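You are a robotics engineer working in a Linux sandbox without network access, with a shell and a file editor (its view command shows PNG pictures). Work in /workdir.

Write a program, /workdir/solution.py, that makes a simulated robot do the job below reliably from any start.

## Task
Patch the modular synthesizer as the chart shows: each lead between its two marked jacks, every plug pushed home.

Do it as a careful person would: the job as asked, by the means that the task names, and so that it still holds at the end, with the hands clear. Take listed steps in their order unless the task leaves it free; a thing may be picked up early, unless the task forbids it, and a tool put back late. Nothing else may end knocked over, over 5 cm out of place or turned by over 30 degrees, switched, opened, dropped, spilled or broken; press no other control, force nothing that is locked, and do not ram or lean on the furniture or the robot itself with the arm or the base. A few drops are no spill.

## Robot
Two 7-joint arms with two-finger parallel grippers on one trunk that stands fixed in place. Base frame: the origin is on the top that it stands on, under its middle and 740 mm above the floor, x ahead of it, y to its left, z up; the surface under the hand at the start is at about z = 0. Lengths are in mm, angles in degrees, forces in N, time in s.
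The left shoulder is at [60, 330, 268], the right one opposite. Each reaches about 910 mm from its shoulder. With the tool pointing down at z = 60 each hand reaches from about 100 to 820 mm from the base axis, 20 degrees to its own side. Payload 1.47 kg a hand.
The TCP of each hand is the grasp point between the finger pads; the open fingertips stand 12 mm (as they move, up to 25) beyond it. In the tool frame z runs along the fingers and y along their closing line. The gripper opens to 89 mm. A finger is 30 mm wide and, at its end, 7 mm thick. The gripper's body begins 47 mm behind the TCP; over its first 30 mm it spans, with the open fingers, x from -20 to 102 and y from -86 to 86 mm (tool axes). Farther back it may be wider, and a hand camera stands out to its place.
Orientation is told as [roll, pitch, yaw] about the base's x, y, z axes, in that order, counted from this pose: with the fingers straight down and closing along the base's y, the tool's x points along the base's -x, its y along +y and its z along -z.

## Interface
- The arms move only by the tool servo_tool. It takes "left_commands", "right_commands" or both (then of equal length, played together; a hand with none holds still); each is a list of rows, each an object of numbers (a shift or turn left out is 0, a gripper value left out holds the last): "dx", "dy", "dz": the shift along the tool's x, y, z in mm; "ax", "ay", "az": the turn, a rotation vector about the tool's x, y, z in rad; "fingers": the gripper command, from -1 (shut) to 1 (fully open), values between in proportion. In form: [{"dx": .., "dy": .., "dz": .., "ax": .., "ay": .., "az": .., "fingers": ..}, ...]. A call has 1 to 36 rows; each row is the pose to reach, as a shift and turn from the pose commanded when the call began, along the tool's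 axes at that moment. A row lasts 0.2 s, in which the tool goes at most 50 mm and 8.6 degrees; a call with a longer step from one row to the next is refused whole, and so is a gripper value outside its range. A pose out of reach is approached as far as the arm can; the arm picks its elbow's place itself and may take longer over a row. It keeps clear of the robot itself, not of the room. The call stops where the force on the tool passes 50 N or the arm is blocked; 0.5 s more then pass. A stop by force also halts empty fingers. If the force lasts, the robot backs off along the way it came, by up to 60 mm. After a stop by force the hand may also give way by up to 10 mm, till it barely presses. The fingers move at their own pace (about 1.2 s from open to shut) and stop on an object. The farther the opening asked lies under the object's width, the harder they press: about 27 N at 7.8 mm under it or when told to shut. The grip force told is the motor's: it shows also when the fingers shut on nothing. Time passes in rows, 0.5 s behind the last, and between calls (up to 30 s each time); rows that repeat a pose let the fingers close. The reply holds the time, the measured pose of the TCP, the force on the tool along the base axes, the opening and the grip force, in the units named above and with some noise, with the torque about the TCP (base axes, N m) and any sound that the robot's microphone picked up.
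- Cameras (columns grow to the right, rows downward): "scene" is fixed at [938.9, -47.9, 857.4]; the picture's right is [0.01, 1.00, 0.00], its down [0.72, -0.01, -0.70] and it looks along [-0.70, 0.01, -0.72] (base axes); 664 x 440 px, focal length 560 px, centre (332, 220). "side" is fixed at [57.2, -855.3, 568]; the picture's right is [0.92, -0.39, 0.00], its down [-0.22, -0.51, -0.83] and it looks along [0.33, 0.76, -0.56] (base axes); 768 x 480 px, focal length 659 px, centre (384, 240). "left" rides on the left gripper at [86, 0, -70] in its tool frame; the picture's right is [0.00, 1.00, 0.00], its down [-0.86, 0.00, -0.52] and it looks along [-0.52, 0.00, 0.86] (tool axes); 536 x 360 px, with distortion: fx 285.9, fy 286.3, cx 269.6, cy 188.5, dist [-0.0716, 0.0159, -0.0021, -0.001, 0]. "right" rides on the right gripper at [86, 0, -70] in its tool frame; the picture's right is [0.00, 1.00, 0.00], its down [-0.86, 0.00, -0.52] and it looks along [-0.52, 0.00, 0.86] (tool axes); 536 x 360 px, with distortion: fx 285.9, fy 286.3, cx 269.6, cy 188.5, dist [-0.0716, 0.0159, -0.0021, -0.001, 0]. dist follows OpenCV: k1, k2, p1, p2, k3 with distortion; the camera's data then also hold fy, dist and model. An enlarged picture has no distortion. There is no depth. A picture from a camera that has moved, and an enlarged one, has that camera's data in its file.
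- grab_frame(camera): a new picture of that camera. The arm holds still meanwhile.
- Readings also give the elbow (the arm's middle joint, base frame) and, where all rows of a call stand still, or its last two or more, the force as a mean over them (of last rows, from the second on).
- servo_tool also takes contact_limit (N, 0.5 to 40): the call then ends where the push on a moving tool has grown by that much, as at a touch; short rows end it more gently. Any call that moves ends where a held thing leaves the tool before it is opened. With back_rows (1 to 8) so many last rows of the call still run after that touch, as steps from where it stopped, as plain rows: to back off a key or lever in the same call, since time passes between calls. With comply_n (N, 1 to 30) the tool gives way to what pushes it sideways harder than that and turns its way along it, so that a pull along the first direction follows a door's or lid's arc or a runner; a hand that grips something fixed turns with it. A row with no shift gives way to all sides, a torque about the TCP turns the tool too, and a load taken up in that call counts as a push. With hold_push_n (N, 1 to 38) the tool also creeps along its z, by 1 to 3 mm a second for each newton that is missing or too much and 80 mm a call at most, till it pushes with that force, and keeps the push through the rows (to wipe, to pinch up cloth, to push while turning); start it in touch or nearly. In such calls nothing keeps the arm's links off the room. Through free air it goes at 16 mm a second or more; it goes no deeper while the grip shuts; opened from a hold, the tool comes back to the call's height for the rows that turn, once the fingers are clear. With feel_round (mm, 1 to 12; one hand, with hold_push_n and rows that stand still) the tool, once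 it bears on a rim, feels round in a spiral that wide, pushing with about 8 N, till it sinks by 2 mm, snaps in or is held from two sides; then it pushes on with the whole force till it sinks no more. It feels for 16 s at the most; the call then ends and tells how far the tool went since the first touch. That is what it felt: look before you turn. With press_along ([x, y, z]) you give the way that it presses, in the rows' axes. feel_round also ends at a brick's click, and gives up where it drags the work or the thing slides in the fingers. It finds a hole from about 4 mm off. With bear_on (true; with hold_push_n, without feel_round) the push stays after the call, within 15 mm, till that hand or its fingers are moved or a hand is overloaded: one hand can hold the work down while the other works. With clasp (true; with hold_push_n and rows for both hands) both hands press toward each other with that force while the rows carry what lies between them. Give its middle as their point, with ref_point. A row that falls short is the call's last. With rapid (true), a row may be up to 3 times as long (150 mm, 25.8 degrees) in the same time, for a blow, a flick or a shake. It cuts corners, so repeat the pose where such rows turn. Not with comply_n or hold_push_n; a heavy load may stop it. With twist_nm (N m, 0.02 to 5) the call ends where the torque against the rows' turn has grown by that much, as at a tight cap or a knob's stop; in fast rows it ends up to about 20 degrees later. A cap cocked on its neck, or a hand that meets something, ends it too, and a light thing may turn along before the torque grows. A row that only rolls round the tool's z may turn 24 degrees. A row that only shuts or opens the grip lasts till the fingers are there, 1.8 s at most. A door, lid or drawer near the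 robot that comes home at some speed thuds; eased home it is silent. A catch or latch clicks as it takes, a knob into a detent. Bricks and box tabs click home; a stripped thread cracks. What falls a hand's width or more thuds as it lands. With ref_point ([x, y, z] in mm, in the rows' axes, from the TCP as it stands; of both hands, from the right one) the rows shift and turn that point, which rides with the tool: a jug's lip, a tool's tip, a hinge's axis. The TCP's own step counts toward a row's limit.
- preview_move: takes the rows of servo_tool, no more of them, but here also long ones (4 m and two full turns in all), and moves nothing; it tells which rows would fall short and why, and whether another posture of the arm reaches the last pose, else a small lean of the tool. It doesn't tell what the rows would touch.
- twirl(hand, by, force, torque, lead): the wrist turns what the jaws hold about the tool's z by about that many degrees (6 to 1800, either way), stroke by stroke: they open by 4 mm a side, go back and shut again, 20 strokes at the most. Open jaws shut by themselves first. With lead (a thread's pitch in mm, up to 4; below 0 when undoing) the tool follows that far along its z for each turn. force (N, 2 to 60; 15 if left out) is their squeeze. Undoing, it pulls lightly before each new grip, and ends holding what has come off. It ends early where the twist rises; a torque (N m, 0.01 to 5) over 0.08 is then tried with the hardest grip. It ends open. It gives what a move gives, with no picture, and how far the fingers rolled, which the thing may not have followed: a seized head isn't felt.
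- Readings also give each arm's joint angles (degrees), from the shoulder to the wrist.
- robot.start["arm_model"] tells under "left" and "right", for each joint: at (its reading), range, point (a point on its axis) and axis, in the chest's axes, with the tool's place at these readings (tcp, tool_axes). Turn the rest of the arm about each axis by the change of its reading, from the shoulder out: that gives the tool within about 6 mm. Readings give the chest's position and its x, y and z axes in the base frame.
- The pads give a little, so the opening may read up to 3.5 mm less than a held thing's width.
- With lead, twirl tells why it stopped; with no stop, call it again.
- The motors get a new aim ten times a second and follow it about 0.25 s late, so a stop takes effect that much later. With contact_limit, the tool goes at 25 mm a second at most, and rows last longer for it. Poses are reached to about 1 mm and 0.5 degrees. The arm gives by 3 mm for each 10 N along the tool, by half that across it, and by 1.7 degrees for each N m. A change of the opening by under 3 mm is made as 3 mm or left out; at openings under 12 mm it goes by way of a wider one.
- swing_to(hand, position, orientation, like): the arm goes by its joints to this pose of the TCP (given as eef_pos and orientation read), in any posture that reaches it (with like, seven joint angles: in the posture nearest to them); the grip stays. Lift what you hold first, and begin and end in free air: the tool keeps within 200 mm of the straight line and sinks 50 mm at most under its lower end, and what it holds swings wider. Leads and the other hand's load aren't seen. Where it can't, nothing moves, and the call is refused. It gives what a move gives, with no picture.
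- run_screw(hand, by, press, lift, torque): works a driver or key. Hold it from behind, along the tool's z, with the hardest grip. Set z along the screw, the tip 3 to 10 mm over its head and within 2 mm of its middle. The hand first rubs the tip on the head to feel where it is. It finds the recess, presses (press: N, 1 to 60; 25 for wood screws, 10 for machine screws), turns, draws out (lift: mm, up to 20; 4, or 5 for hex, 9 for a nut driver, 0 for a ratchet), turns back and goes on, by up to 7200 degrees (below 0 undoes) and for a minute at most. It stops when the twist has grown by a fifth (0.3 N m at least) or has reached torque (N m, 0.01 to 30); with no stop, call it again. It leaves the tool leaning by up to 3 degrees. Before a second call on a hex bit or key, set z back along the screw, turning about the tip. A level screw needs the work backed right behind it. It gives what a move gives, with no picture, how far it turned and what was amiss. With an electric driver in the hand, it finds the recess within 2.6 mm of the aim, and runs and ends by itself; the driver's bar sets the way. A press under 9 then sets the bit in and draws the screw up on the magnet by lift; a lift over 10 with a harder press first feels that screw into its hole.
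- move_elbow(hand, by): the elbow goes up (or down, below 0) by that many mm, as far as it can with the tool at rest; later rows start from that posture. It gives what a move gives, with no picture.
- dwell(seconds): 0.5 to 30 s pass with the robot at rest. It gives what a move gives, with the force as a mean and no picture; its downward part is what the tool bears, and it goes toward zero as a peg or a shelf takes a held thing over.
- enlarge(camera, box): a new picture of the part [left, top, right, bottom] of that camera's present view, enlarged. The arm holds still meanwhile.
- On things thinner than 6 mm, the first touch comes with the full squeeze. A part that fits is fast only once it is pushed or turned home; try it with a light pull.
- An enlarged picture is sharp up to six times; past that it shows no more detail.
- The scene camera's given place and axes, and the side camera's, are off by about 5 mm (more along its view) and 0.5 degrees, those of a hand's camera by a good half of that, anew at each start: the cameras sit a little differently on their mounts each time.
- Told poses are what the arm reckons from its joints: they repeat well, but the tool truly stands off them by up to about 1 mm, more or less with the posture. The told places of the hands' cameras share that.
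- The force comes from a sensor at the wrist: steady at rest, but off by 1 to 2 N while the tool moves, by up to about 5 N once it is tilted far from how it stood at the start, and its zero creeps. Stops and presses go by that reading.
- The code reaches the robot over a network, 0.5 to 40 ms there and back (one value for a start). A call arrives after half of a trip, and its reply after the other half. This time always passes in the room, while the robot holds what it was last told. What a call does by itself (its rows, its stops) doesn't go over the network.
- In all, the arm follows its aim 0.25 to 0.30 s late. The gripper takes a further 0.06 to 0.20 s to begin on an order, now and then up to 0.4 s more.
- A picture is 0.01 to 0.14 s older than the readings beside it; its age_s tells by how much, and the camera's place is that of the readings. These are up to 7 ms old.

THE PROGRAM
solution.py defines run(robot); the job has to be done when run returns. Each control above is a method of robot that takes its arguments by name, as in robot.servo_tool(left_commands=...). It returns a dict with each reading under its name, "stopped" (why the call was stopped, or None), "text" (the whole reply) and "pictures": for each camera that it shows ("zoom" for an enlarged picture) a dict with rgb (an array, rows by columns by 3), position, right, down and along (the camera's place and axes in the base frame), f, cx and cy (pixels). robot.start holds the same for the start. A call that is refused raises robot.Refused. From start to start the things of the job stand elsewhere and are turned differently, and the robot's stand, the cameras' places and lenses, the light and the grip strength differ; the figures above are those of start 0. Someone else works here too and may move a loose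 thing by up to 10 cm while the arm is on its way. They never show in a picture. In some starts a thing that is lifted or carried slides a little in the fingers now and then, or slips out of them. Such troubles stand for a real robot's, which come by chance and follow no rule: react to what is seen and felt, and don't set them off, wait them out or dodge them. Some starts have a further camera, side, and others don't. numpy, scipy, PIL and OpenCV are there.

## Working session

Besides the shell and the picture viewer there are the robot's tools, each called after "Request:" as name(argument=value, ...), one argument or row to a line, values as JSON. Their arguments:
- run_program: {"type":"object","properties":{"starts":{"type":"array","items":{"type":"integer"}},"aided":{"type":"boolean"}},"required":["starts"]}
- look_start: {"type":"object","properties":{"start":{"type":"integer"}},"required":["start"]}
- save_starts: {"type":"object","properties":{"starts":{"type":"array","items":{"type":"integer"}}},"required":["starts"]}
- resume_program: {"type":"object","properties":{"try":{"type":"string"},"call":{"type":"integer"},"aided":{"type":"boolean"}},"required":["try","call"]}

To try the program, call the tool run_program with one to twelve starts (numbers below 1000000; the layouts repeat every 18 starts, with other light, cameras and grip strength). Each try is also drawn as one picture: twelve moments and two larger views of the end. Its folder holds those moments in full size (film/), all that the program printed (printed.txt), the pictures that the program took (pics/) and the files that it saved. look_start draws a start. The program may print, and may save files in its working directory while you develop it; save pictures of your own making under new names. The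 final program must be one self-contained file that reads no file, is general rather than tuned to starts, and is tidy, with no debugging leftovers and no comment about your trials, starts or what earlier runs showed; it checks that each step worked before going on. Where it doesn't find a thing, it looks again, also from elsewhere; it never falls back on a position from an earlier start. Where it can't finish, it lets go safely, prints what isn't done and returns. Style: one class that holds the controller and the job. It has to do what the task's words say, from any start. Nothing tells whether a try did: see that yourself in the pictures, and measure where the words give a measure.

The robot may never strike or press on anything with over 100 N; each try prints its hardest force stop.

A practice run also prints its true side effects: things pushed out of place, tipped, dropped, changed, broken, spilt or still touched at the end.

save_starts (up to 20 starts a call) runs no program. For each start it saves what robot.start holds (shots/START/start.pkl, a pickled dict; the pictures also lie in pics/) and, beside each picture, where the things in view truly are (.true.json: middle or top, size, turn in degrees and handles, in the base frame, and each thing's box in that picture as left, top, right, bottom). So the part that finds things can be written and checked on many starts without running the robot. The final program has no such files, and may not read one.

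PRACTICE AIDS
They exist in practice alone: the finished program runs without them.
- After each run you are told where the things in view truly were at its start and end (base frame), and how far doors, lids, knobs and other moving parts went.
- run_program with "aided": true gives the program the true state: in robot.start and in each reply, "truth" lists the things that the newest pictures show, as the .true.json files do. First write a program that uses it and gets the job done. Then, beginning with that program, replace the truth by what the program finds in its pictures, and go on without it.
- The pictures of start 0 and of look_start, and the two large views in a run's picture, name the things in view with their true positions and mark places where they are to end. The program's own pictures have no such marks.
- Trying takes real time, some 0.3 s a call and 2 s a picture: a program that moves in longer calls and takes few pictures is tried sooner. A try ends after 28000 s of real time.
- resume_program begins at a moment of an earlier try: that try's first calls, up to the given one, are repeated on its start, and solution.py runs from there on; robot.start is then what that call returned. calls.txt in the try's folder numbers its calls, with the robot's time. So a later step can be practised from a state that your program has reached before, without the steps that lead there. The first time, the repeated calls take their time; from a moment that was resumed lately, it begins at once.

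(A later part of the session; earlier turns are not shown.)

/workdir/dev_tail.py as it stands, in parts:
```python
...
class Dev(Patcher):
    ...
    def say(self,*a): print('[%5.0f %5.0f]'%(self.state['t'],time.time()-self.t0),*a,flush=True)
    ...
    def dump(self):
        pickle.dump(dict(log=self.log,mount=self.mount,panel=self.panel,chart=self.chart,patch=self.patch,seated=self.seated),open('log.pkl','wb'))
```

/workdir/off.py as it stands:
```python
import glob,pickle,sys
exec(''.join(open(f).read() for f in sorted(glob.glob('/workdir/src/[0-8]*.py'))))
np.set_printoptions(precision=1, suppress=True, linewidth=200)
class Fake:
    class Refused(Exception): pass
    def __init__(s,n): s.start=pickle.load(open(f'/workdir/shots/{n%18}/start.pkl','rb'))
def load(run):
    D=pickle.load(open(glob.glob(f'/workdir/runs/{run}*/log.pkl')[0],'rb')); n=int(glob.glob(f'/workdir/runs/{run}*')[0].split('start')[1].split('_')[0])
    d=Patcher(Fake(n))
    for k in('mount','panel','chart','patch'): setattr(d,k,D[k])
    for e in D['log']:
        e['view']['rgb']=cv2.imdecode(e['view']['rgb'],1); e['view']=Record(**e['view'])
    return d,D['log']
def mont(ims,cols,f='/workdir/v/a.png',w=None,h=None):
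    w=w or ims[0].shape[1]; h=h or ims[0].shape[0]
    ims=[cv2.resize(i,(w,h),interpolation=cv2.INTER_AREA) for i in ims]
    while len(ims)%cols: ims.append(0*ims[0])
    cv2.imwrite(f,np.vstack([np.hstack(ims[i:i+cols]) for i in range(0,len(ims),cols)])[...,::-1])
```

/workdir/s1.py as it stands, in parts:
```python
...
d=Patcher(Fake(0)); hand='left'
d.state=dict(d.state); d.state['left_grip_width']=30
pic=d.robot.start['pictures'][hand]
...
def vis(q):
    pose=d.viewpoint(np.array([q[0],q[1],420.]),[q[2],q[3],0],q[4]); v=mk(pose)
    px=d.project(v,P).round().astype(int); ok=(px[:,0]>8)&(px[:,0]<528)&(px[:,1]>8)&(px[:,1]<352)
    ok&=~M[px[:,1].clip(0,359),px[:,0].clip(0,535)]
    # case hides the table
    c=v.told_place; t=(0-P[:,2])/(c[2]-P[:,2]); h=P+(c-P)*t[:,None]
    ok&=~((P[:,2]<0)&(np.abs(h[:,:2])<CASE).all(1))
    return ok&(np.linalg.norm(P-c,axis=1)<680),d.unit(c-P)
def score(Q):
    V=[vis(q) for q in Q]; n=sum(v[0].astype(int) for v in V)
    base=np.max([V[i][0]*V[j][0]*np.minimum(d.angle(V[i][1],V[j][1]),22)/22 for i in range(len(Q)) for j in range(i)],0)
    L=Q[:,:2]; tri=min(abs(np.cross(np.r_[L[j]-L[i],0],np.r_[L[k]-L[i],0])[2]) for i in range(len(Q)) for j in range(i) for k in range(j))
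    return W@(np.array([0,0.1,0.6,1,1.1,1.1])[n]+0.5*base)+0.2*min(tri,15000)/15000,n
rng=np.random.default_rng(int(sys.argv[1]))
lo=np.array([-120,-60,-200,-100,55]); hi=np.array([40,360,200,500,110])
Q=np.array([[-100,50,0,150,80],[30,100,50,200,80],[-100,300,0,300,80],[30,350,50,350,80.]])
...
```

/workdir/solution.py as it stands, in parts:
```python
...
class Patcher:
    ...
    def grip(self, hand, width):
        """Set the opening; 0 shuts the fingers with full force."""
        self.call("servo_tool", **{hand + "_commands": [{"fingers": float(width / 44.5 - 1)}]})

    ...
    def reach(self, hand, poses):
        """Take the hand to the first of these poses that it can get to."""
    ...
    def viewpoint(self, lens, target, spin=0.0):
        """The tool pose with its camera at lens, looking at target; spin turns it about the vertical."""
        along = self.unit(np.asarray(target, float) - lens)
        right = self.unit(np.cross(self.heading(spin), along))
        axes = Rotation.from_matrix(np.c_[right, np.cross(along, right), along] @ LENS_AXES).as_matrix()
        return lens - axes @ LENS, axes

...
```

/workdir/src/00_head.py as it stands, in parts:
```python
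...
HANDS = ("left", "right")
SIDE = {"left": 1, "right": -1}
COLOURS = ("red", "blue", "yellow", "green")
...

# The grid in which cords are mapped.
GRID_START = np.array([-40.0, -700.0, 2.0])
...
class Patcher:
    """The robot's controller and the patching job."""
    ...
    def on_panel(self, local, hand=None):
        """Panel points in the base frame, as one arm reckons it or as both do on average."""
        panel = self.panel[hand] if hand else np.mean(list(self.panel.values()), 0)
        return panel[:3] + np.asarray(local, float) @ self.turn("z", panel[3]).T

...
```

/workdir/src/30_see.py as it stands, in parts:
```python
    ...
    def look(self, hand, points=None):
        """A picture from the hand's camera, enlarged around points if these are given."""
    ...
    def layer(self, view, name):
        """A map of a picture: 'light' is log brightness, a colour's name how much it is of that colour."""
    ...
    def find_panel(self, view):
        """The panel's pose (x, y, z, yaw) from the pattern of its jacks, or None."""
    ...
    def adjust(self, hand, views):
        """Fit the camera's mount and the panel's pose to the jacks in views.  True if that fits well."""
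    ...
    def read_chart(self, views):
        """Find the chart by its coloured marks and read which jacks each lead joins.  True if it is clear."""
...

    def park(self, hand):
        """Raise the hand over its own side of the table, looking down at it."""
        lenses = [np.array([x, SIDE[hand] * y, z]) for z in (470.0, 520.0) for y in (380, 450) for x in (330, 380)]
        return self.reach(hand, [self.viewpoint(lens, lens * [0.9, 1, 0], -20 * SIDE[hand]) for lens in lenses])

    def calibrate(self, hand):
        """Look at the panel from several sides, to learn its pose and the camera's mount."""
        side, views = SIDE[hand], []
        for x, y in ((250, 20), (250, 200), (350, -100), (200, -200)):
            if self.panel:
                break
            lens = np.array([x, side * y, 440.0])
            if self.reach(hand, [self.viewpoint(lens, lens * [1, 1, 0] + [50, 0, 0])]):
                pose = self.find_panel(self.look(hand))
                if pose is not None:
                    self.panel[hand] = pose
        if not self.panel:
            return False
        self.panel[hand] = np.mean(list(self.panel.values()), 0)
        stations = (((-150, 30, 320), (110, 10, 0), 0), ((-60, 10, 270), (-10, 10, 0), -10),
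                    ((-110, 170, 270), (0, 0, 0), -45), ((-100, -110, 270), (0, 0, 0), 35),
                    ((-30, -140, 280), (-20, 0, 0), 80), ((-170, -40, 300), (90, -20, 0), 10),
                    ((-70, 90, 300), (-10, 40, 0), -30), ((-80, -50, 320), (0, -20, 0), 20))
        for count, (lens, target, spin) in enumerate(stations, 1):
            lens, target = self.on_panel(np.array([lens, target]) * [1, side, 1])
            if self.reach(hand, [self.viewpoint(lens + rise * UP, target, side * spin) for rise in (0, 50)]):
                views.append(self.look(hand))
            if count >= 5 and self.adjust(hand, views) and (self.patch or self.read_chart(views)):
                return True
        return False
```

```bash
cd /workdir && python - <<'E'
s=open('s1.py').read()
s=s.replace("d.state['left_grip_width']=30","d.state['left_grip_width']=float(sys.argv[2])")
s=s.replace("    V=[vis(q) for q in Q];","    pen=0.01*sum(max(0,62+np.degrees(np.arctan2(q[1]+110-330,q[0]+350-60))-q[4]) for q in Q)\n    V=[vis(q) for q in Q];")
s=s.replace("/15000,n","/15000-pen,n").replace("-100,55])","-100,20])").replace("500,110])","500,130])").replace("420.","440.")
open('s1.py','w').write(s)
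E
(python s1.py 1 89 > v/o1.txt & python s1.py 2 5 > v/o2.txt; wait; cat v/o1.txt; head -16 v/o2.txt)
```

```text
0.0921641791044776
[[ -38.   43.  -26.  134.  115.]
 [  40.  110.  -84.  166.  130.]
 [-100.  181.  -47.  267.   54.]
 [  40.  349.  -47.  264.  130.]] 2.578692616768646
[[4 4 4 4 0 0 0 0 0 4 4 4]
 [4 4 4 4 0 0 0 0 0 4 4 4]
 [4 4 4 4 3 3 3 3 3 4 4 3]
 [4 4 4 4 4 4 4 4 4 4 4 4]
 [4 4 4 4 4 4 4 4 4 4 4 4]
 [4 4 4 4 4 4 4 4 4 4 3 4]
 [4 4 4 4 4 4 3 4 4 3 3 4]
 [3 3 4 4 4 3 3 4 3 3 3 4]
 [3 3 3 3 4 3 3 3 3 3 3 3]
 [1 2 2 3 2 3 2 3 3 3 3 3]]
[11  2 12 45 90]
left [300, -90, 52] [[59.0, -37.0, 2.0, 129.0, -3.0, 66.0, -4.0]] [0.2]
left [300, -90, 52] [[45.0, -35.0, -1.0, 125.0, 9.0, 76.0, -6.0]] [0.2]
left [300, -90, 52] [[35.0, -41.0, -3.0, 125.0, 16.0, 98.0, -92.0], [-105.0, -87.0, 21.0, 108.0, 33.0, 169.0, 160.0]] [0.3 4.9]
left [300, -90, 52] [[-5.0, -54.0, -9.0, 139.0, 28.0, 90.0, -55.0]] [0.6]
left [350, 110, 52] [[23.0, -56.0, -3.0, 138.0, 8.0, 79.0, -45.0]] [0.5]
left [350, 110, 52] [[9.0, -41.0, -5.0, 126.0, 13.0, 89.0, -44.0]] [0.3]
left [350, 110, 52] [[-5.0, -35.0, -7.0, 119.0, 9.0, 110.0, -134.0], [-111.0, -67.0, 37.0, 112.0, 32.0, 139.0, 158.0]] [0.3 2.1]
left [350, 110, 52] [[-36.0, -21.0, -11.0, 115.0, 28.0, 103.0, -89.0]] [0.4]
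right [300, -90, 52] [[34.0, -64.0, -1.0, 141.0, 5.0, 82.0, -33.0]] [0.6]
right [300, -90, 52] [[14.0, -50.0, -5.0, 131.0, 12.0, 92.0, -37.0]] [0.4]
right [300, -90, 52] [[-2.0, -45.0, -6.0, 125.0, 9.0, 113.0, -129.0], [-102.0, -69.0, 30.0, 118.0, 25.0, 139.0, 158.0]] [0.5 1.9]
right [300, -90, 52] [[-38.0, -30.0, -12.0, 122.0, 25.0, 106.0, -90.0]] [0.4]
right [350, 110, 52] [[54.0, -28.0, 2.0, 123.0, -2.0, 63.0, -10.0]] [0.1]
right [350, 110, 52] [[42.0, -26.0, -1.0, 118.0, 10.0, 74.0, -10.0]] [0.1]
right [350, 110, 52] [[33.0, -31.0, -3.0, 119.0, 17.0, 95.0, -95.0]] [0.2]
right [350, 110, 52] [[1.0, -46.0, -8.0, 136.0, 29.0, 82.0, -52.0]] [0.5]
0.09984452736318408
[[-120.   92. -140.  125.  130.]
 [ -60.   79.  -83.  121.   33.]
 [-107.  341.  -40.  182.  130.]
 [  40.  324.   52.  376.   96.]] 2.5126738140403515
[[4 3 4 4 0 0 0 0 0 4 3 3]
 [3 4 3 4 0 0 0 0 0 3 3 3]
 [4 3 3 3 4 3 3 3 4 3 3 3]
 [2 2 3 4 3 4 3 3 3 4 4 3]
 [2 2 4 3 3 4 4 3 3 3 3 3]
 [2 3 3 3 4 4 4 3 3 3 3 3]
 [2 2 3 3 3 4 4 3 3 3 3 3]
 [2 2 3 3 4 4 4 4 3 3 3 3]
 [2 2 3 3 3 4 3 3 2 3 3 2]
 [2 2 2 3 3 3 3 3 2 2 2 2]]
[  1   2  29 107  21]
```

```bash
cd /workdir && python - <<'E'
s=open('src/30_see.py').read()
a=s.index("    def park(self, hand):")
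s=s[:a]+'''    def park(self, hand):
        """Raise the hand over its own side of the table, looking down at it."""
        lenses = [np.array([x, SIDE[hand] * y, z]) for z in (490.0, 540.0) for y in (440, 500) for x in (340, 390)]
        return self.reach(hand, [self.viewpoint(lens, lens * [1, 0.9, 0], 90 * SIDE[hand]) for lens in lenses])

    def look_from(self, hand, station):
        """A picture from a station (lens, target, spin), which is told for the left hand; or None."""
        lens, target = self.on_panel(np.array(station[:2]) * [1, SIDE[hand], 1])
        shifts = np.array([[0, 0, 0], [40, 0, 0], [-40, 0, 0], [0, 0, 50]])
        poses = [self.viewpoint(lens + shift, target, SIDE[hand] * station[2]) for shift in shifts]
        return self.look(hand) if self.reach(hand, poses) else None

    def calibrate(self, hand):
        """Look at the panel from several sides, to learn its pose and the camera's mount."""
        for x, y in ((250, 20), (250, 200), (350, -100), (200, -200)):
            if self.panel:
                break
            lens = np.array([x, SIDE[hand] * y, 440.0])
            if self.reach(hand, [self.viewpoint(lens, lens * [1, 1, 0] + [50, 0, 0], 15 * SIDE[hand])]):
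                pose = self.find_panel(self.look(hand))
                if pose is not None:
                    self.panel[hand] = pose
        if not self.panel:
            return False
        self.panel[hand] = np.mean(list(self.panel.values()), 0)
        views = []
        for count, station in enumerate(PANEL_STATIONS, 1):
            view = self.look_from(hand, station)
            views += [view] if view else []
            if count >= 6 and self.adjust(hand, views) and (self.patch or self.read_chart(views)):
                return True
        return False
'''
open('src/30_see.py','w').write(s)
s=open('src/00_head.py').read()
s=s.replace('''# The grid in which''','''# Camera stations of the left hand, from the panel's middle: lens, target and spin about the vertical.
PANEL_STATIONS = (
    ((-70, -20, 320), (280, 0, 130), 15), ((-150, -30, 260), (10, 0, 0), 25),
    ((-130, -110, 250), (-20, 30, 0), 50), ((-60, -60, 270), (-35, 60, 0), 90),
    ((-20, 120, 270), (-40, 120, 0), 120), ((20, -50, 280), (-50, -20, 0), 150),
    ((-60, 80, 380), (280, 30, 130), 30), ((-110, 60, 300), (-10, 70, 0), 60),
    ((-40, -100, 380), (280, -30, 130), 10), ((-60, -120, 320), (-20, -60, 0), 70),
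)
TABLE_STATIONS = (
    ((-50, -30, 440), (-40, 60, 0), 100), ((40, 110, 440), (-80, 170, 0), 125),
    ((-110, 170, 440), (-50, 270, 0), 75), ((-80, 340, 440), (-30, 330, 0), 100),
    ((40, 340, 440), (-50, 265, 0), 130),
)

# The grid in which''')
open('src/00_head.py','w').write(s)
E
cat > exp.py <<'E'
def run(robot):
    d=Dev(robot)
    try:
        for h in HANDS: d.grip(h,30)
        d.say('park',d.park('right'))
        for h in HANDS:
            d.tag='cal'
            d.say('cal',h,d.calibrate(h),d.mount[h]*[1,1,1,57,57,57],d.panel.get(h),d.chart)
            d.tag='survey'
            for st in TABLE_STATIONS:
                if not d.look_from(h,st): d.say('no reach',st)
            d.park(h)
        d.say(len(d.log),d.patch)
    finally: d.dump()
E
cat > t1.py <<'E'
exec(open('off.py').read())
import time
class Sim(Fake):
    def swing_to(s,hand,position,orientation,like):
        st=dict(s.d.state); st[hand+'_eef_pos']=position; st[hand+'_orientation']=orientation; st[hand+'_joint angles']=like; st['stopped']=None
        print('   swing',np.array(position),np.array(like).round()); return st
for c in([300,110],[350,-90]):
  d=Patcher(Sim(0)); d.robot.d=d; d.look=lambda h:1
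  d.park('right')
  d.panel={'left':np.array([*c,52.5,0])}
  for st in PANEL_STATIONS+TABLE_STATIONS:
    if not d.look_from('left',st): print('no',st)
  print(d.park('left'))
E
python t1.py; cat > b.sh <<'E'
cd /workdir; cat src/[0-8]*.py dev_tail.py exp.py > solution.py; python -c "import ast;ast.parse(open('solution.py').read())"
E
sh b.sh
```

```text
   swing [ 340.  -467.9  382.7] [ -36.  -14.  -10.  109.   24.  110. -131.]
   swing [337.1 111.1 352.9] [  44.  -50.    2.  149.  -17.   51. -107.]
   swing [232.3 106.4 243. ] [  50.  -47.    1.  155.    3.   64. -106.]
   swing [227.4  70.6 239.1] [ 58. -30.   2. 143.  -3.  70. -70.]
   swing [247.4 126.4 242.5] [ 46. -49.   0. 156.   2.  64. -45.]
   swing [253.7 262.4 219.8] [-24. -76.   7. 171.  36.  86. -84.]
   swing [263.7  89.1 241.5] [ 51. -45.   1. 157.  -4.  53.  24.]
   swing [314.3 141.  309.9] [ 33. -54.  -2. 154.   9.  56. -58.]
   swing [340.9 205.5 389.1] [  15.  -63.   -4.  151.   22.   59. -141.]
   swing [239.8 206.  260.2] [  14.  -68.   -4.  163.   21.   78. -114.]
   swing [306.1 169.4 337.9] [  33.  -42.   -0.  136.    0.   79. -113.]
   swing [363.7  30.1 398.8] [  52.  -16.    3.  109.  -20.   81. -113.]
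   swing [264.8  43.5 278.6] [ 46. -34.  -1. 143.  17.  61. -72.]
   swing [245.5 136.9 397.5] [ 39. -54.  -1. 136.  10.  81. -43.]
   swing [293.2 264.  402.1] [  8. -48.  -6. 129.  14.  94. -48.]
   swing [212.5 338.1 400.8] [ -11.  -56.   -8.  130.   11.  111. -118.]
   swing [225.5 484.4 387.2] [ -51.  -32.  -13.  122.   20.  112. -139.]
   swing [295.4 461.4 391.6] [-39. -28. -12. 120.  24. 106. -91.]
   swing [340.  467.9 382.7] [ -36.  -14.  -10.  109.   24.  110. -131.]
True
   swing [ 340.  -467.9  382.7] [ -36.  -14.  -10.  109.   24.  110. -131.]
   swing [387.1 -88.9 352.9] [ 56.  -9.   3. 117. -29.  48. -86.]
   swing [282.3 -93.6 243. ] [ 60.  -5.   2. 123.   1.  54. -94.]
   swing [ 277.4 -129.4  239.1] [ 64.   9.   2. 103.  -4.  71. -63.]
   swing [297.4 -73.6 242.5] [ 58.  -7.   2. 125.  -1.  53. -30.]
   swing [303.7  62.4 219.8] [ 45. -40.  -1. 163.  20.  31. -30.]
   swing [ 313.7 -110.9  241.5] [ 60.  -3.   2. 123. -10.  46.  38.]
   swing [358.8 -60.5 317.9] [ 52. -17.   1. 130.  -3.  39. -34.]
   swing [390.9   5.5 389.1] [  44.  -31.   -0.  137.    4.   33. -106.]
   swing [289.8   6.  260.2] [ 49. -30.  -1. 147.  21.  44. -87.]
   swing [ 355.8 -101.5  353.8] [ 57.  -1.  -1. 100.   0.  69. -98.]
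   swing [ 413.7 -169.9  398.8] [  65.   29.   -2.   54.  -20.   94. -110.]
   swing [ 314.8 -156.5  278.6] [ 56.   3.   2. 109.  16.  54. -61.]
   swing [295.5 -63.1 397.5] [ 55. -19.   1. 115.   6.  64. -26.]
   swing [343.2  64.  402.1] [ 38. -27.  -2. 119.  12.  76. -19.]
   swing [262.5 138.1 400.8] [ 35. -45.  -3. 129.  13.  87. -72.]
   swing [275.5 284.4 387.2] [ -9. -58.  -9. 140.  26.  94. -94.]
   swing [345.4 261.4 391.6] [ -1. -45.  -8. 134.  28.  84. -54.]
   swing [340.  467.9 382.7] [ -36.  -14.  -10.  109.   24.  110. -131.]
True
```

```bash
cd /workdir && sed -i 's/((-20, 120, 270), (-40, 120, 0), 120)/((0, 70, 310), (-40, 110, 0), 120)/' src/00_head.py && sh b.sh
```

```text
(no output)
```

Request:
run_program(
  starts=[2,23,43,8,28,48,13,32],
  aided=true,
)

```text
start 2: the program ran to its end; ended at 48 s after 53 calls; force stops 0; side effects: none; picture: runs/007_start2/film.png
truly, at the start (base frame, mm): red patch lead middle [472.0, 256.0, 4.0]; red patch plug middle [332.0, 272.0, 8.0], turned -87.0 degrees; red patch plug middle [335.0, 224.0, 8.0], turned -87.0 degrees; blue patch lead middle [327.0, 300.0, 4.0]; blue patch plug middle [196.0, 317.0, 8.0], turned -101.0 degrees; blue patch plug middle [187.0, 270.0, 8.0], turned -101.0 degrees; yellow patch lead middle [307.0, -380.0, 4.0]; yellow patch plug middle [164.0, -385.0, 8.0], turned -73.0 degrees; yellow patch plug middle [179.0, -431.0, 8.0], turned -73.0 degrees; green patch lead middle [492.0, -332.0, 4.0]; green patch plug middle [357.0, -290.0, 8.0], turned -97.0 degrees; green patch plug middle [351.0, -338.0, 8.0], turned -97.0 degrees; modular volume knob middle [412.0, -188.0, 62.0], turned to 135.0 degrees (shut 0.0, open 270.0); modular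 pitch knob middle [412.0, 64.0, 62.0], turned to 135.0 degrees (shut 0.0, open 270.0); modular rate knob middle [412.0, 128.0, 62.0], turned to 135.0 degrees (shut 0.0, open 270.0); modular decay knob middle [412.0, -104.0, 62.0], turned to 135.0 degrees (shut 0.0, open 270.0)
truly, at the end (base frame, mm): red patch lead middle [472.0, 256.0, 4.0]; red patch plug middle [332.0, 272.0, 8.0], turned -87.0 degrees; red patch plug middle [335.0, 224.0, 8.0], turned -87.0 degrees; blue patch lead middle [327.0, 300.0, 4.0]; blue patch plug middle [196.0, 317.0, 8.0], turned -101.0 degrees; blue patch plug middle [187.0, 270.0, 8.0], turned -101.0 degrees; yellow patch lead middle [307.0, -380.0, 4.0]; yellow patch plug middle [164.0, -385.0, 8.0], turned -73.0 degrees; yellow patch plug middle [179.0, -431.0, 8.0], turned -73.0 degrees; green patch lead middle [492.0, -332.0, 4.0]; green patch plug middle [357.0, -290.0, 8.0], turned -97.0 degrees; green patch plug middle [351.0, -338.0, 8.0], turned -97.0 degrees; modular volume knob middle [412.0, -188.0, 62.0], turned to 135.0 degrees (shut 0.0, open 270.0)
truly, parts that move: modular volume knob turns from 0 (shut) to 270 (open) degrees: 135 at the start, 135 to 135 on the way, 135 at the end; modular pitch knob turns from 0 (shut) to 270 (open) degrees: 135 at the start, 135 to 135 on the way, 135 at the end; modular rate knob turns from 0 (shut) to 270 (open) degrees: 135 at the start, 135 to 135 on the way, 135 at the end; modular decay knob turns from 0 (shut) to 270 (open) degrees: 135 at the start, 135 to 135 on the way, 135 at the end; modular tone knob turns from 0 (shut) to 270 (open) degrees: 135 at the start, 135 to 135 on the way, 135 at the end
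[    7     5] park True
[   17    18] cal left True [ 0.6  2.1 -3.9  0.1 -0.1 -0.4] [352.  -39.7  51.3  -0.4] [507.  -67.    5.6]
[   38    40] cal right True [ 0.6  0.1 -0.8  0.3 -0.  -0.2] [350.8 -39.3  53.3  -0.1] [507.  -67.    5.6]
[   48    51] 23 {'red': ['OSC RAMP', 'FILTER IN'], 'blue': ['LFO SINE', 'FILTER CUTOFF'], 'yellow': ['FILTER OUT', 'AMP IN'], 'green': ['ENV OUT', 'AMP LEVEL']}

start 23: the program ran to its end; ended at 51 s after 53 calls; force stops 0; side effects: none; picture: runs/007_start23/film.png
truly, at the start (base frame, mm): red patch lead middle [290.0, 257.0, 4.0]; red patch plug middle [192.0, 245.0, 8.0], turned -113.0 degrees; red patch plug middle [173.0, 201.0, 8.0], turned -113.0 degrees; blue patch lead middle [372.0, 374.0, 4.0]; blue patch plug middle [238.0, 418.0, 8.0], turned -98.0 degrees; blue patch plug middle [231.0, 371.0, 8.0], turned -98.0 degrees; yellow patch lead middle [422.0, -291.0, 4.0]; yellow patch plug middle [294.0, -351.0, 8.0], turned -55.0 degrees; yellow patch plug middle [321.0, -390.0, 8.0], turned -55.0 degrees; green patch lead middle [318.0, -335.0, 11.0]; green patch plug middle [200.0, -258.0, 8.0], turned -112.0 degrees; green patch plug middle [182.0, -302.0, 8.0], turned -112.0 degrees; modular volume knob middle [412.0, -138.0, 62.0], turned to 135.0 degrees (shut 0.0, open 270.0); modular rate knob middle [412.0, 178.0, 62.0], turned to 135.0 degrees (shut 0.0, open 270.0); modular pitch knob middle [412.0, 114.0, 62.0], turned to 135.0 degrees (shut 0.0, open 270.0); modular decay knob middle [412.0, -54.0, 62.0], turned to 135.0 degrees (shut 0.0, open 270.0)
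truly, at the end (base frame, mm): red patch lead middle [290.0, 257.0, 4.0]; red patch plug middle [192.0, 245.0, 8.0], turned -113.0 degrees; red patch plug middle [173.0, 201.0, 8.0], turned -113.0 degrees; blue patch lead middle [372.0, 374.0, 4.0]; blue patch plug middle [238.0, 418.0, 8.0], turned -98.0 degrees; blue patch plug middle [231.0, 371.0, 8.0], turned -98.0 degrees; yellow patch lead middle [422.0, -291.0, 4.0]; yellow patch plug middle [294.0, -351.0, 8.0], turned -55.0 degrees; yellow patch plug middle [321.0, -390.0, 8.0], turned -55.0 degrees; green patch lead middle [318.0, -335.0, 11.0]; green patch plug middle [200.0, -258.0, 8.0], turned -112.0 degrees; green patch plug middle [182.0, -302.0, 8.0], turned -112.0 degrees; modular rate knob middle [412.0, 178.0, 62.0], turned to 135.0 degrees (shut 0.0, open 270.0)
truly, parts that move: modular volume knob turns from 0 (shut) to 270 (open) degrees: 135 at the start, 135 to 135 on the way, 135 at the end; modular rate knob turns from 0 (shut) to 270 (open) degrees: 135 at the start, 135 to 135 on the way, 135 at the end; modular pitch knob turns from 0 (shut) to 270 (open) degrees: 135 at the start, 135 to 135 on the way, 135 at the end; modular decay knob turns from 0 (shut) to 270 (open) degrees: 135 at the start, 135 to 135 on the way, 135 at the end; modular tone knob turns from 0 (shut) to 270 (open) degrees: 135 at the start, 135 to 135 on the way, 135 at the end
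[    7     5] park True
[   18    19] cal left True [ 0.1 -2.9 -1.4 -0.1  0.1 -0.2] [351.9  10.5  51.3  -0. ] [530.9 -36.5   0.5]
[   40    41] cal right True [ 1.8  0.9 -5.2  0.1  0.4  0.3] [351.7  11.   52.3   0.1] [530.9 -36.5   0.5]
[   51    51] 23 {'red': ['OSC RAMP', 'FILTER IN'], 'blue': ['LFO SINE', 'FILTER CUTOFF'], 'yellow': ['FILTER OUT', 'AMP IN'], 'green': ['ENV OUT', 'AMP LEVEL']}

start 43: the program ran to its end; ended at 50 s after 53 calls; force stops 0; side effects: none; picture: runs/007_start43/film.png
truly, at the start (base frame, mm): red patch lead middle [353.0, 279.0, 4.0]; red patch plug middle [213.0, 257.0, 8.0], turned -71.0 degrees; red patch plug middle [229.0, 212.0, 8.0], turned -71.0 degrees; blue patch lead middle [413.0, 410.0, 4.0]; blue patch plug middle [283.0, 354.0, 8.0], turned -57.0 degrees; blue patch plug middle [310.0, 314.0, 8.0], turned -57.0 degrees; yellow patch lead middle [314.0, -332.0, 7.0]; yellow patch plug middle [173.0, -331.0, 8.0], turned -76.0 degrees; yellow patch plug middle [185.0, -378.0, 8.0], turned -76.0 degrees; green patch lead middle [446.0, -367.0, 4.0]; green patch plug middle [317.0, -308.0, 8.0], turned -105.0 degrees; green patch plug middle [305.0, -354.0, 8.0], turned -105.0 degrees; modular volume knob middle [412.0, -188.0, 62.0], turned to 135.0 degrees (shut 0.0, open 270.0); modular decay knob middle [412.0, -104.0, 62.0], turned to 135.0 degrees (shut 0.0, open 270.0); modular rate knob middle [412.0, 128.0, 62.0], turned to 135.0 degrees (shut 0.0, open 270.0); modular pitch knob middle [412.0, 64.0, 62.0], turned to 135.0 degrees (shut 0.0, open 270.0)
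truly, at the end (base frame, mm): red patch lead middle [353.0, 279.0, 4.0]; red patch plug middle [213.0, 257.0, 8.0], turned -71.0 degrees; red patch plug middle [229.0, 212.0, 8.0], turned -71.0 degrees; blue patch lead middle [413.0, 410.0, 4.0]; blue patch plug middle [283.0, 354.0, 8.0], turned -57.0 degrees; blue patch plug middle [310.0, 314.0, 8.0], turned -57.0 degrees; yellow patch lead middle [314.0, -332.0, 7.0]; yellow patch plug middle [173.0, -331.0, 8.0], turned -76.0 degrees; yellow patch plug middle [185.0, -378.0, 8.0], turned -76.0 degrees; green patch lead middle [446.0, -367.0, 4.0]; green patch plug middle [317.0, -308.0, 8.0], turned -105.0 degrees; green patch plug middle [305.0, -354.0, 8.0], turned -105.0 degrees; modular volume knob middle [412.0, -188.0, 62.0], turned to 135.0 degrees (shut 0.0, open 270.0)
truly, parts that move: modular volume knob turns from 0 (shut) to 270 (open) degrees: 135 at the start, 135 to 135 on the way, 135 at the end; modular decay knob turns from 0 (shut) to 270 (open) degrees: 135 at the start, 135 to 135 on the way, 135 at the end; modular rate knob turns from 0 (shut) to 270 (open) degrees: 135 at the start, 135 to 135 on the way, 135 at the end; modular pitch knob turns from 0 (shut) to 270 (open) degrees: 135 at the start, 135 to 135 on the way, 135 at the end; modular tone knob turns from 0 (shut) to 270 (open) degrees: 135 at the start, 135 to 135 on the way, 135 at the end
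[    7     5] park True
[   18    19] cal left True [-0.1  1.1 -3.5 -0.4  0.1 -0.1] [350.5 -40.5  51.5  -0.1] [509.5 -57.7  -2.6]
[   39    41] cal right True [ 0.9 -0.2  0.9  0.3 -0.4  0.1] [351.9 -40.   53.2   0.2] [509.5 -57.7  -2.6]
[   50    51] 23 {'red': ['OSC RAMP', 'FILTER IN'], 'blue': ['LFO SINE', 'FILTER CUTOFF'], 'yellow': ['FILTER OUT', 'AMP IN'], 'green': ['ENV OUT', 'AMP LEVEL']}

start 8: the program ran to its end; ended at 54 s after 54 calls; force stops 0; side effects: none; picture: runs/007_start8/film.png
truly, at the start (base frame, mm): red patch lead middle [416.0, 377.0, 4.0]; red patch plug middle [276.0, 363.0, 8.0], turned -74.0 degrees; red patch plug middle [289.0, 317.0, 8.0], turned -74.0 degrees; blue patch lead middle [476.0, 516.0, 4.0]; blue patch plug middle [340.0, 480.0, 8.0], turned -66.0 degrees; blue patch plug middle [360.0, 436.0, 8.0], turned -66.0 degrees; yellow patch lead middle [307.0, -276.0, 4.0]; yellow patch plug middle [172.0, -234.0, 8.0], turned -97.0 degrees; yellow patch plug middle [166.0, -282.0, 8.0], turned -97.0 degrees; green patch lead middle [466.0, -293.0, 4.0]; green patch plug middle [342.0, -224.0, 8.0], turned -109.0 degrees; green patch plug middle [326.0, -270.0, 8.0], turned -109.0 degrees; modular rate knob middle [412.0, 228.0, 62.0], turned to 135.0 degrees (shut 0.0, open 270.0); modular pitch knob middle [412.0, 164.0, 62.0], turned to 135.0 degrees (shut 0.0, open 270.0); modular volume knob middle [412.0, -88.0, 62.0], turned to 135.0 degrees (shut 0.0, open 270.0); modular decay knob middle [412.0, -4.0, 62.0], turned to 135.0 degrees (shut 0.0, open 270.0)
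truly, at the end (base frame, mm): red patch lead middle [416.0, 377.0, 4.0]; red patch plug middle [276.0, 363.0, 8.0], turned -74.0 degrees; red patch plug middle [289.0, 317.0, 8.0], turned -74.0 degrees; blue patch lead middle [476.0, 516.0, 4.0]; blue patch plug middle [340.0, 480.0, 8.0], turned -66.0 degrees; blue patch plug middle [360.0, 436.0, 8.0], turned -66.0 degrees; yellow patch lead middle [307.0, -276.0, 4.0]; yellow patch plug middle [172.0, -234.0, 8.0], turned -97.0 degrees; yellow patch plug middle [166.0, -282.0, 8.0], turned -97.0 degrees; green patch lead middle [466.0, -293.0, 4.0]; green patch plug middle [342.0, -224.0, 8.0], turned -109.0 degrees; green patch plug middle [326.0, -270.0, 8.0], turned -109.0 degrees; modular rate knob middle [412.0, 228.0, 62.0], turned to 135.0 degrees (shut 0.0, open 270.0); drum hoop middle [560.0, -575.0, 15.0], turned 90.0 degrees; modular pitch knob middle [412.0, 164.0, 62.0], turned to 135.0 degrees (shut 0.0, open 270.0)
truly, parts that move: modular rate knob turns from 0 (shut) to 270 (open) degrees: 135 at the start, 135 to 135 on the way, 135 at the end; modular pitch knob turns from 0 (shut) to 270 (open) degrees: 135 at the start, 135 to 135 on the way, 135 at the end; modular volume knob turns from 0 (shut) to 270 (open) degrees: 135 at the start, 135 to 135 on the way, 135 at the end; modular decay knob turns from 0 (shut) to 270 (open) degrees: 135 at the start, 135 to 135 on the way, 135 at the end; modular tone knob turns from 0 (shut) to 270 (open) degrees: 135 at the start, 135 to 135 on the way, 135 at the end
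[    7     5] park True
[   18    18] cal left True [-1.7 -0.3 -1.5  0.1 -0.1 -0.2] [351.2  59.6  51.6  -0.1] [500.2  29.3  -0.6]
[   41    42] cal right True [ 2.5 -1.  -1.6  0.3 -0.   0.3] [351.3  60.2  54.2   0.1] [500.2  29.3  -0.6]
[   54    53] 23 {'red': ['OSC RAMP', 'FILTER IN'], 'blue': ['LFO SINE', 'FILTER CUTOFF'], 'yellow': ['FILTER OUT', 'AMP IN'], 'green': ['ENV OUT', 'AMP LEVEL']}

start 28: the program ran to its end; ended at 57 s after 54 calls; force stops 0; side effects: none; picture: runs/007_start28/film.png
truly, at the start (base frame, mm): red patch lead middle [324.0, 302.0, 4.0]; red patch plug middle [208.0, 349.0, 8.0], turned -124.0 degrees; red patch plug middle [182.0, 309.0, 8.0], turned -124.0 degrees; blue patch lead middle [389.0, 541.0, 4.0]; blue patch plug middle [259.0, 486.0, 8.0], turned -57.0 degrees; blue patch plug middle [285.0, 446.0, 8.0], turned -57.0 degrees; yellow patch lead middle [331.0, -288.0, 6.0]; yellow patch plug middle [185.0, -309.0, 8.0], turned -71.0 degrees; yellow patch plug middle [221.0, -376.0, 8.0], turned -64.0 degrees; green patch lead middle [356.0, -233.0, 5.0]; green patch plug middle [231.0, -178.0, 9.0], turned 62.0 degrees; green patch plug middle [221.0, -248.0, 8.0], turned 101.0 degrees; modular volume knob middle [412.0, -88.0, 62.0], turned to 135.0 degrees (shut 0.0, open 270.0); modular decay knob middle [412.0, -4.0, 62.0], turned to 135.0 degrees (shut 0.0, open 270.0); modular tone knob middle [412.0, 80.0, 62.0], turned to 135.0 degrees (shut 0.0, open 270.0); modular pitch knob middle [412.0, 164.0, 62.0], turned to 135.0 degrees (shut 0.0, open 270.0)
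truly, at the end (base frame, mm): red patch lead middle [324.0, 302.0, 4.0]; red patch plug middle [208.0, 349.0, 8.0], turned -124.0 degrees; red patch plug middle [182.0, 309.0, 8.0], turned -124.0 degrees; blue patch lead middle [389.0, 541.0, 4.0]; blue patch plug middle [259.0, 486.0, 8.0], turned -57.0 degrees; blue patch plug middle [285.0, 446.0, 8.0], turned -57.0 degrees; yellow patch lead middle [331.0, -288.0, 6.0]; yellow patch plug middle [185.0, -309.0, 8.0], turned -71.0 degrees; yellow patch plug middle [221.0, -376.0, 8.0], turned -64.0 degrees; green patch lead middle [356.0, -233.0, 5.0]; green patch plug middle [231.0, -178.0, 9.0], turned 62.0 degrees; green patch plug middle [221.0, -248.0, 8.0], turned 101.0 degrees; modular rate knob middle [412.0, 228.0, 62.0], turned to 135.0 degrees (shut 0.0, open 270.0); drum hoop middle [560.0, -575.0, 15.0], turned 90.0 degrees; modular pitch knob middle [412.0, 164.0, 62.0], turned to 135.0 degrees (shut 0.0, open 270.0)
truly, parts that move: modular volume knob turns from 0 (shut) to 270 (open) degrees: 135 at the start, 135 to 135 on the way, 135 at the end; modular decay knob turns from 0 (shut) to 270 (open) degrees: 135 at the start, 135 to 135 on the way, 135 at the end; modular tone knob turns from 0 (shut) to 270 (open) degrees: 135 at the start, 135 to 135 on the way, 135 at the end; modular pitch knob turns from 0 (shut) to 270 (open) degrees: 135 at the start, 135 to 135 on the way, 135 at the end; modular rate knob turns from 0 (shut) to 270 (open) degrees: 135 at the start, 135 to 135 on the way, 135 at the end
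[    7     5] park True
[   19    18] cal left True [-2.3 -0.6  4.7 -0.2 -0.2  0.3] [351.1  59.4  49.5   0.1] [500.1  77.8  -5.9]
[   45    43] cal right True [-0.6 -2.4  1.5  0.3 -0.1  0.1] [351.9  60.4  51.8  -0.1] [500.1  77.8  -5.9]
[   57    53] 23 {'red': ['OSC RAMP', 'FILTER IN'], 'blue': ['LFO SINE', 'FILTER CUTOFF'], 'yellow': ['FILTER OUT', 'AMP IN'], 'green': ['ENV OUT', 'AMP LEVEL']}

start 48: the program ran to its end; ended at 50 s after 52 calls; force stops 0; side effects: none; picture: runs/007_start48/film.png
truly, at the start (base frame, mm): red patch lead middle [360.0, 239.0, 4.0]; red patch plug middle [220.0, 221.0, 8.0], turned -73.0 degrees; red patch plug middle [234.0, 175.0, 8.0], turned -73.0 degrees; blue patch lead middle [486.0, 275.0, 5.0]; blue patch plug middle [367.0, 351.0, 8.0], turned -113.0 degrees; blue patch plug middle [349.0, 306.0, 8.0], turned -113.0 degrees; yellow patch lead middle [391.0, -530.0, 4.0]; yellow patch plug middle [257.0, -485.0, 8.0], turned -99.0 degrees; yellow patch plug middle [250.0, -532.0, 8.0], turned -99.0 degrees; green patch lead middle [426.0, -398.0, 4.0]; green patch plug middle [288.0, -363.0, 8.0], turned -94.0 degrees; green patch plug middle [285.0, -411.0, 8.0], turned -94.0 degrees; modular rate knob middle [412.0, 78.0, 62.0], turned to 135.0 degrees (shut 0.0, open 270.0); modular pitch knob middle [412.0, 14.0, 62.0], turned to 135.0 degrees (shut 0.0, open 270.0); modular tone knob middle [412.0, -70.0, 62.0], turned to 135.0 degrees (shut 0.0, open 270.0); modular volume knob middle [412.0, -238.0, 62.0], turned to 135.0 degrees (shut 0.0, open 270.0)
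truly, at the end (base frame, mm): red patch lead middle [360.0, 239.0, 4.0]; red patch plug middle [220.0, 221.0, 8.0], turned -73.0 degrees; red patch plug middle [234.0, 175.0, 8.0], turned -73.0 degrees; blue patch lead middle [486.0, 275.0, 5.0]; blue patch plug middle [367.0, 351.0, 8.0], turned -113.0 degrees; blue patch plug middle [349.0, 306.0, 8.0], turned -113.0 degrees; yellow patch lead middle [391.0, -530.0, 4.0]; yellow patch plug middle [257.0, -485.0, 8.0], turned -99.0 degrees; yellow patch plug middle [250.0, -532.0, 8.0], turned -99.0 degrees; green patch lead middle [426.0, -398.0, 4.0]; green patch plug middle [288.0, -363.0, 8.0], turned -94.0 degrees; green patch plug middle [285.0, -411.0, 8.0], turned -94.0 degrees; modular volume knob middle [412.0, -238.0, 62.0], turned to 135.0 degrees (shut 0.0, open 270.0)
truly, parts that move: modular rate knob turns from 0 (shut) to 270 (open) degrees: 135 at the start, 135 to 135 on the way, 135 at the end; modular pitch knob turns from 0 (shut) to 270 (open) degrees: 135 at the start, 135 to 135 on the way, 135 at the end; modular tone knob turns from 0 (shut) to 270 (open) degrees: 135 at the start, 135 to 135 on the way, 135 at the end; modular volume knob turns from 0 (shut) to 270 (open) degrees: 135 at the start, 135 to 135 on the way, 135 at the end; modular decay knob turns from 0 (shut) to 270 (open) degrees: 135 at the start, 135 to 135 on the way, 135 at the end
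[    6     4] park True
[   17    18] cal left True [-1.5 -1.4  3.5  0.   0.2  0.2] [352.  -90.8  50.4  -0. ] [507.  -60.9  -1.3]
[   39    41] cal right True [ 0.4  0.7 -3.6 -0.1 -0.   0.1] [351.4 -88.8  54.2   0.1] [507.  -60.9  -1.3]
[   50    51] 23 {'red': ['OSC RAMP', 'FILTER IN'], 'blue': ['LFO SINE', 'FILTER CUTOFF'], 'yellow': ['FILTER OUT', 'AMP IN'], 'green': ['ENV OUT', 'AMP LEVEL']}

start 13: the program ran to its end; ended at 50 s after 53 calls; force stops 0; side effects: none; picture: runs/007_start13/film.png
truly, at the start (base frame, mm): red patch lead middle [285.0, 267.0, 5.0]; red patch plug middle [149.0, 248.0, 8.0], turned -72.0 degrees; red patch plug middle [156.0, 201.0, 8.0], turned -70.0 degrees; blue patch lead middle [312.0, 339.0, 5.0]; blue patch plug middle [168.0, 363.0, 8.0], turned -91.0 degrees; blue patch plug middle [180.0, 325.0, 8.0], turned -96.0 degrees; yellow patch lead middle [470.0, -353.0, 4.0]; yellow patch plug middle [337.0, -399.0, 8.0], turned -61.0 degrees; yellow patch plug middle [360.0, -441.0, 8.0], turned -61.0 degrees; green patch lead middle [337.0, -291.0, 4.0]; green patch plug middle [196.0, -268.0, 8.0], turned -81.0 degrees; green patch plug middle [204.0, -315.0, 8.0], turned -80.0 degrees; modular rate knob middle [412.0, 128.0, 62.0], turned to 135.0 degrees (shut 0.0, open 270.0); modular pitch knob middle [412.0, 64.0, 62.0], turned to 135.0 degrees (shut 0.0, open 270.0); modular tone knob middle [412.0, -20.0, 62.0], turned to 135.0 degrees (shut 0.0, open 270.0); modular volume knob middle [412.0, -188.0, 62.0], turned to 135.0 degrees (shut 0.0, open 270.0)
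truly, at the end (base frame, mm): red patch lead middle [285.0, 267.0, 5.0]; red patch plug middle [149.0, 248.0, 8.0], turned -72.0 degrees; red patch plug middle [156.0, 201.0, 8.0], turned -70.0 degrees; blue patch lead middle [312.0, 339.0, 5.0]; blue patch plug middle [168.0, 363.0, 8.0], turned -91.0 degrees; blue patch plug middle [180.0, 325.0, 8.0], turned -96.0 degrees; yellow patch lead middle [470.0, -353.0, 4.0]; yellow patch plug middle [337.0, -399.0, 8.0], turned -61.0 degrees; yellow patch plug middle [360.0, -441.0, 8.0], turned -61.0 degrees; green patch lead middle [337.0, -291.0, 4.0]; green patch plug middle [196.0, -268.0, 8.0], turned -81.0 degrees; green patch plug middle [204.0, -315.0, 8.0], turned -80.0 degrees; modular volume knob middle [412.0, -188.0, 62.0], turned to 135.0 degrees (shut 0.0, open 270.0)
truly, parts that move: modular rate knob turns from 0 (shut) to 270 (open) degrees: 135 at the start, 135 to 135 on the way, 135 at the end; modular pitch knob turns from 0 (shut) to 270 (open) degrees: 135 at the start, 135 to 135 on the way, 135 at the end; modular tone knob turns from 0 (shut) to 270 (open) degrees: 135 at the start, 135 to 135 on the way, 135 at the end; modular volume knob turns from 0 (shut) to 270 (open) degrees: 135 at the start, 135 to 135 on the way, 135 at the end; modular decay knob turns from 0 (shut) to 270 (open) degrees: 135 at the start, 135 to 135 on the way, 135 at the end
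[    7     5] park True
[   18    18] cal left True [ 0.8  2.9  1.3  0.1 -0.2 -0.2] [350.4 -39.2  52.7  -0. ] [523.4 -18.4  -3.8]
[   39    41] cal right True [-1.9  2.9 -1.6  0.  -0.1 -0.2] [350.2 -40.4  52.5  -0. ] [523.4 -18.4  -3.8]
[   50    51] 23 {'red': ['OSC RAMP', 'FILTER IN'], 'blue': ['LFO SINE', 'FILTER CUTOFF'], 'yellow': ['FILTER OUT', 'AMP IN'], 'green': ['ENV OUT', 'AMP LEVEL']}

start 32: the program ran to its end; ended at 50 s after 52 calls; force stops 0; side effects: none; picture: runs/007_start32/film.png
truly, at the start (base frame, mm): red patch lead middle [224.0, 217.0, 4.0]; red patch plug middle [82.0, 213.0, 8.0], turned -79.0 degrees; red patch plug middle [92.0, 166.0, 8.0], turned -79.0 degrees; blue patch lead middle [354.0, 289.0, 4.0]; blue patch plug middle [213.0, 282.0, 8.0], turned -77.0 degrees; blue patch plug middle [224.0, 235.0, 8.0], turned -76.0 degrees; yellow patch lead middle [287.0, -433.0, 4.0]; yellow patch plug middle [148.0, -422.0, 8.0], turned -85.0 degrees; yellow patch plug middle [148.0, -461.0, 8.0], turned -88.0 degrees; green patch lead middle [354.0, -337.0, 4.0]; green patch plug middle [211.0, -303.0, 8.0], turned -97.0 degrees; green patch plug middle [221.0, -342.0, 8.0], turned -101.0 degrees; modular rate knob middle [362.0, 128.0, 62.0], turned to 135.0 degrees (shut 0.0, open 270.0); modular pitch knob middle [362.0, 64.0, 62.0], turned to 135.0 degrees (shut 0.0, open 270.0); modular volume knob middle [362.0, -188.0, 62.0], turned to 135.0 degrees (shut 0.0, open 270.0); modular tone knob middle [362.0, -20.0, 62.0], turned to 135.0 degrees (shut 0.0, open 270.0)
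truly, at the end (base frame, mm): red patch lead middle [224.0, 217.0, 4.0]; red patch plug middle [82.0, 213.0, 8.0], turned -79.0 degrees; red patch plug middle [92.0, 166.0, 8.0], turned -79.0 degrees; blue patch lead middle [354.0, 289.0, 4.0]; blue patch plug middle [213.0, 282.0, 8.0], turned -77.0 degrees; blue patch plug middle [224.0, 235.0, 8.0], turned -76.0 degrees; yellow patch lead middle [287.0, -433.0, 4.0]; yellow patch plug middle [148.0, -422.0, 8.0], turned -85.0 degrees; yellow patch plug middle [148.0, -461.0, 8.0], turned -88.0 degrees; green patch lead middle [354.0, -337.0, 4.0]; green patch plug middle [211.0, -303.0, 8.0], turned -97.0 degrees; green patch plug middle [221.0, -342.0, 8.0], turned -101.0 degrees; modular volume knob middle [362.0, -188.0, 62.0], turned to 135.0 degrees (shut 0.0, open 270.0)
truly, parts that move: modular rate knob turns from 0 (shut) to 270 (open) degrees: 135 at the start, 135 to 135 on the way, 135 at the end; modular pitch knob turns from 0 (shut) to 270 (open) degrees: 135 at the start, 135 to 135 on the way, 135 at the end; modular volume knob turns from 0 (shut) to 270 (open) degrees: 135 at the start, 135 to 135 on the way, 135 at the end; modular tone knob turns from 0 (shut) to 270 (open) degrees: 135 at the start, 135 to 135 on the way, 135 at the end; modular decay knob turns from 0 (shut) to 270 (open) degrees: 135 at the start, 135 to 135 on the way, 135 at the end
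[    2     1] text ['head pan, tilt: [-11.0, 66.9]']
[    3     2] text ['head pan, tilt: [-11.0, 66.9]']
[    6     4] text ['head pan, tilt: [-11.0, 66.9]']
[    6     4] park True
[    7     5] text ['head pan, tilt: [-11.0, 66.9]']
[    9     8] text ['head pan, tilt: [-11.0, 66.9]']
[   11     9] text ['head pan, tilt: [-11.0, 66.9]']
[   12    11] text ['head pan, tilt: [-11.0, 66.9]']
[   14    13] text ['head pan, tilt: [-11.0, 66.9]']
[   15    14] text ['head pan, tilt: [-11.0, 66.9]']
[   17    16] text ['head pan, tilt: [-11.0, 66.9]']
[   17    16] cal left True [-1.7  1.   0.7  0.2  0.1 -0.2] [300.8 -40.1  50.7  -0.1] [437.8 -54.4  -1.1]
[   19    18] text ['head pan, tilt: [-11.0, 66.9]']
[   21    20] text ['head pan, tilt: [-11.0, 66.9]']
[   22    22] text ['head pan, tilt: [-11.0, 66.9]']
[   24    24] text ['head pan, tilt: [-11.0, 66.9]']
[   26    26] text ['head pan, tilt: [-11.0, 66.9]']
[   28    28] text ['head pan, tilt: [-11.0, 66.9]']
[   30    29] text ['head pan, tilt: [-11.0, 66.9]']
[   31    30] text ['head pan, tilt: [-11.0, 66.9]']
[   33    32] text ['head pan, tilt: [-11.0, 66.9]']
[   34    33] text ['head pan, tilt: [-11.0, 66.9]']
[   36    35] text ['head pan, tilt: [-11.0, 66.9]']
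[   37    36] text ['head pan, tilt: [-11.0, 66.9]']
[   39    38] text ['head pan, tilt: [-11.0, 66.9]']
[   39    39] cal right True [-0.5 -2.4 -1.2  0.2 -0.1  0. ] [301.4 -39.6  52.9   0.2] [437.8 -54.4  -1.1]
[   41    40] text ['head pan, tilt: [-11.0, 66.9]']
[   42    42] text ['head pan, tilt: [-11.0, 66.9]']
[   44    44] text ['head pan, tilt: [-11.0, 66.9]']
[   46    45] text ['head pan, tilt: [-11.0, 66.9]']
[   48    47] text ['head pan, tilt: [-11.0, 66.9]']
[   50    49] text ['head pan, tilt: [-11.0, 66.9]']
[   50    49] 23 {'red': ['OSC RAMP', 'FILTER IN'], 'blue': ['LFO SINE', 'FILTER CUTOFF'], 'yellow': ['FILTER OUT', 'AMP IN'], 'green': ['ENV OUT', 'AMP LEVEL']}
```

```bash
cd /workdir && cat > a1.py <<'E'
exec(open('off.py').read())
def ov(d,v):
    o=np.zeros_like(v.rgb,dtype=float)
    for c,k in zip(COLOURS,([255,0,0],[60,120,255],[255,255,0],[0,255,0])): o+=np.nan_to_num(d.layer(v,c))[...,None]*k
    o[np.isnan(d.layer(v,'any'))]=60
    return o.clip(0,255).astype(np.uint8)
ims=[]
for i,n in enumerate((2,23,43,8,28,48,13,32)):
    d,log=load(f'007_start{n}')
    S=[e['view'] for e in log if e['tag']=='survey']
    v=S[[3,7][i%2]]; ims+=[v.rgb,ov(d,v)]
mont(ims,4,w=480,h=322)
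E
sed -i 's|{run}\*/log.pkl|{run}/log.pkl|; s|runs/{run}\*|runs/{run}|' off.py; python a1.py
```

```text
(no output)
```

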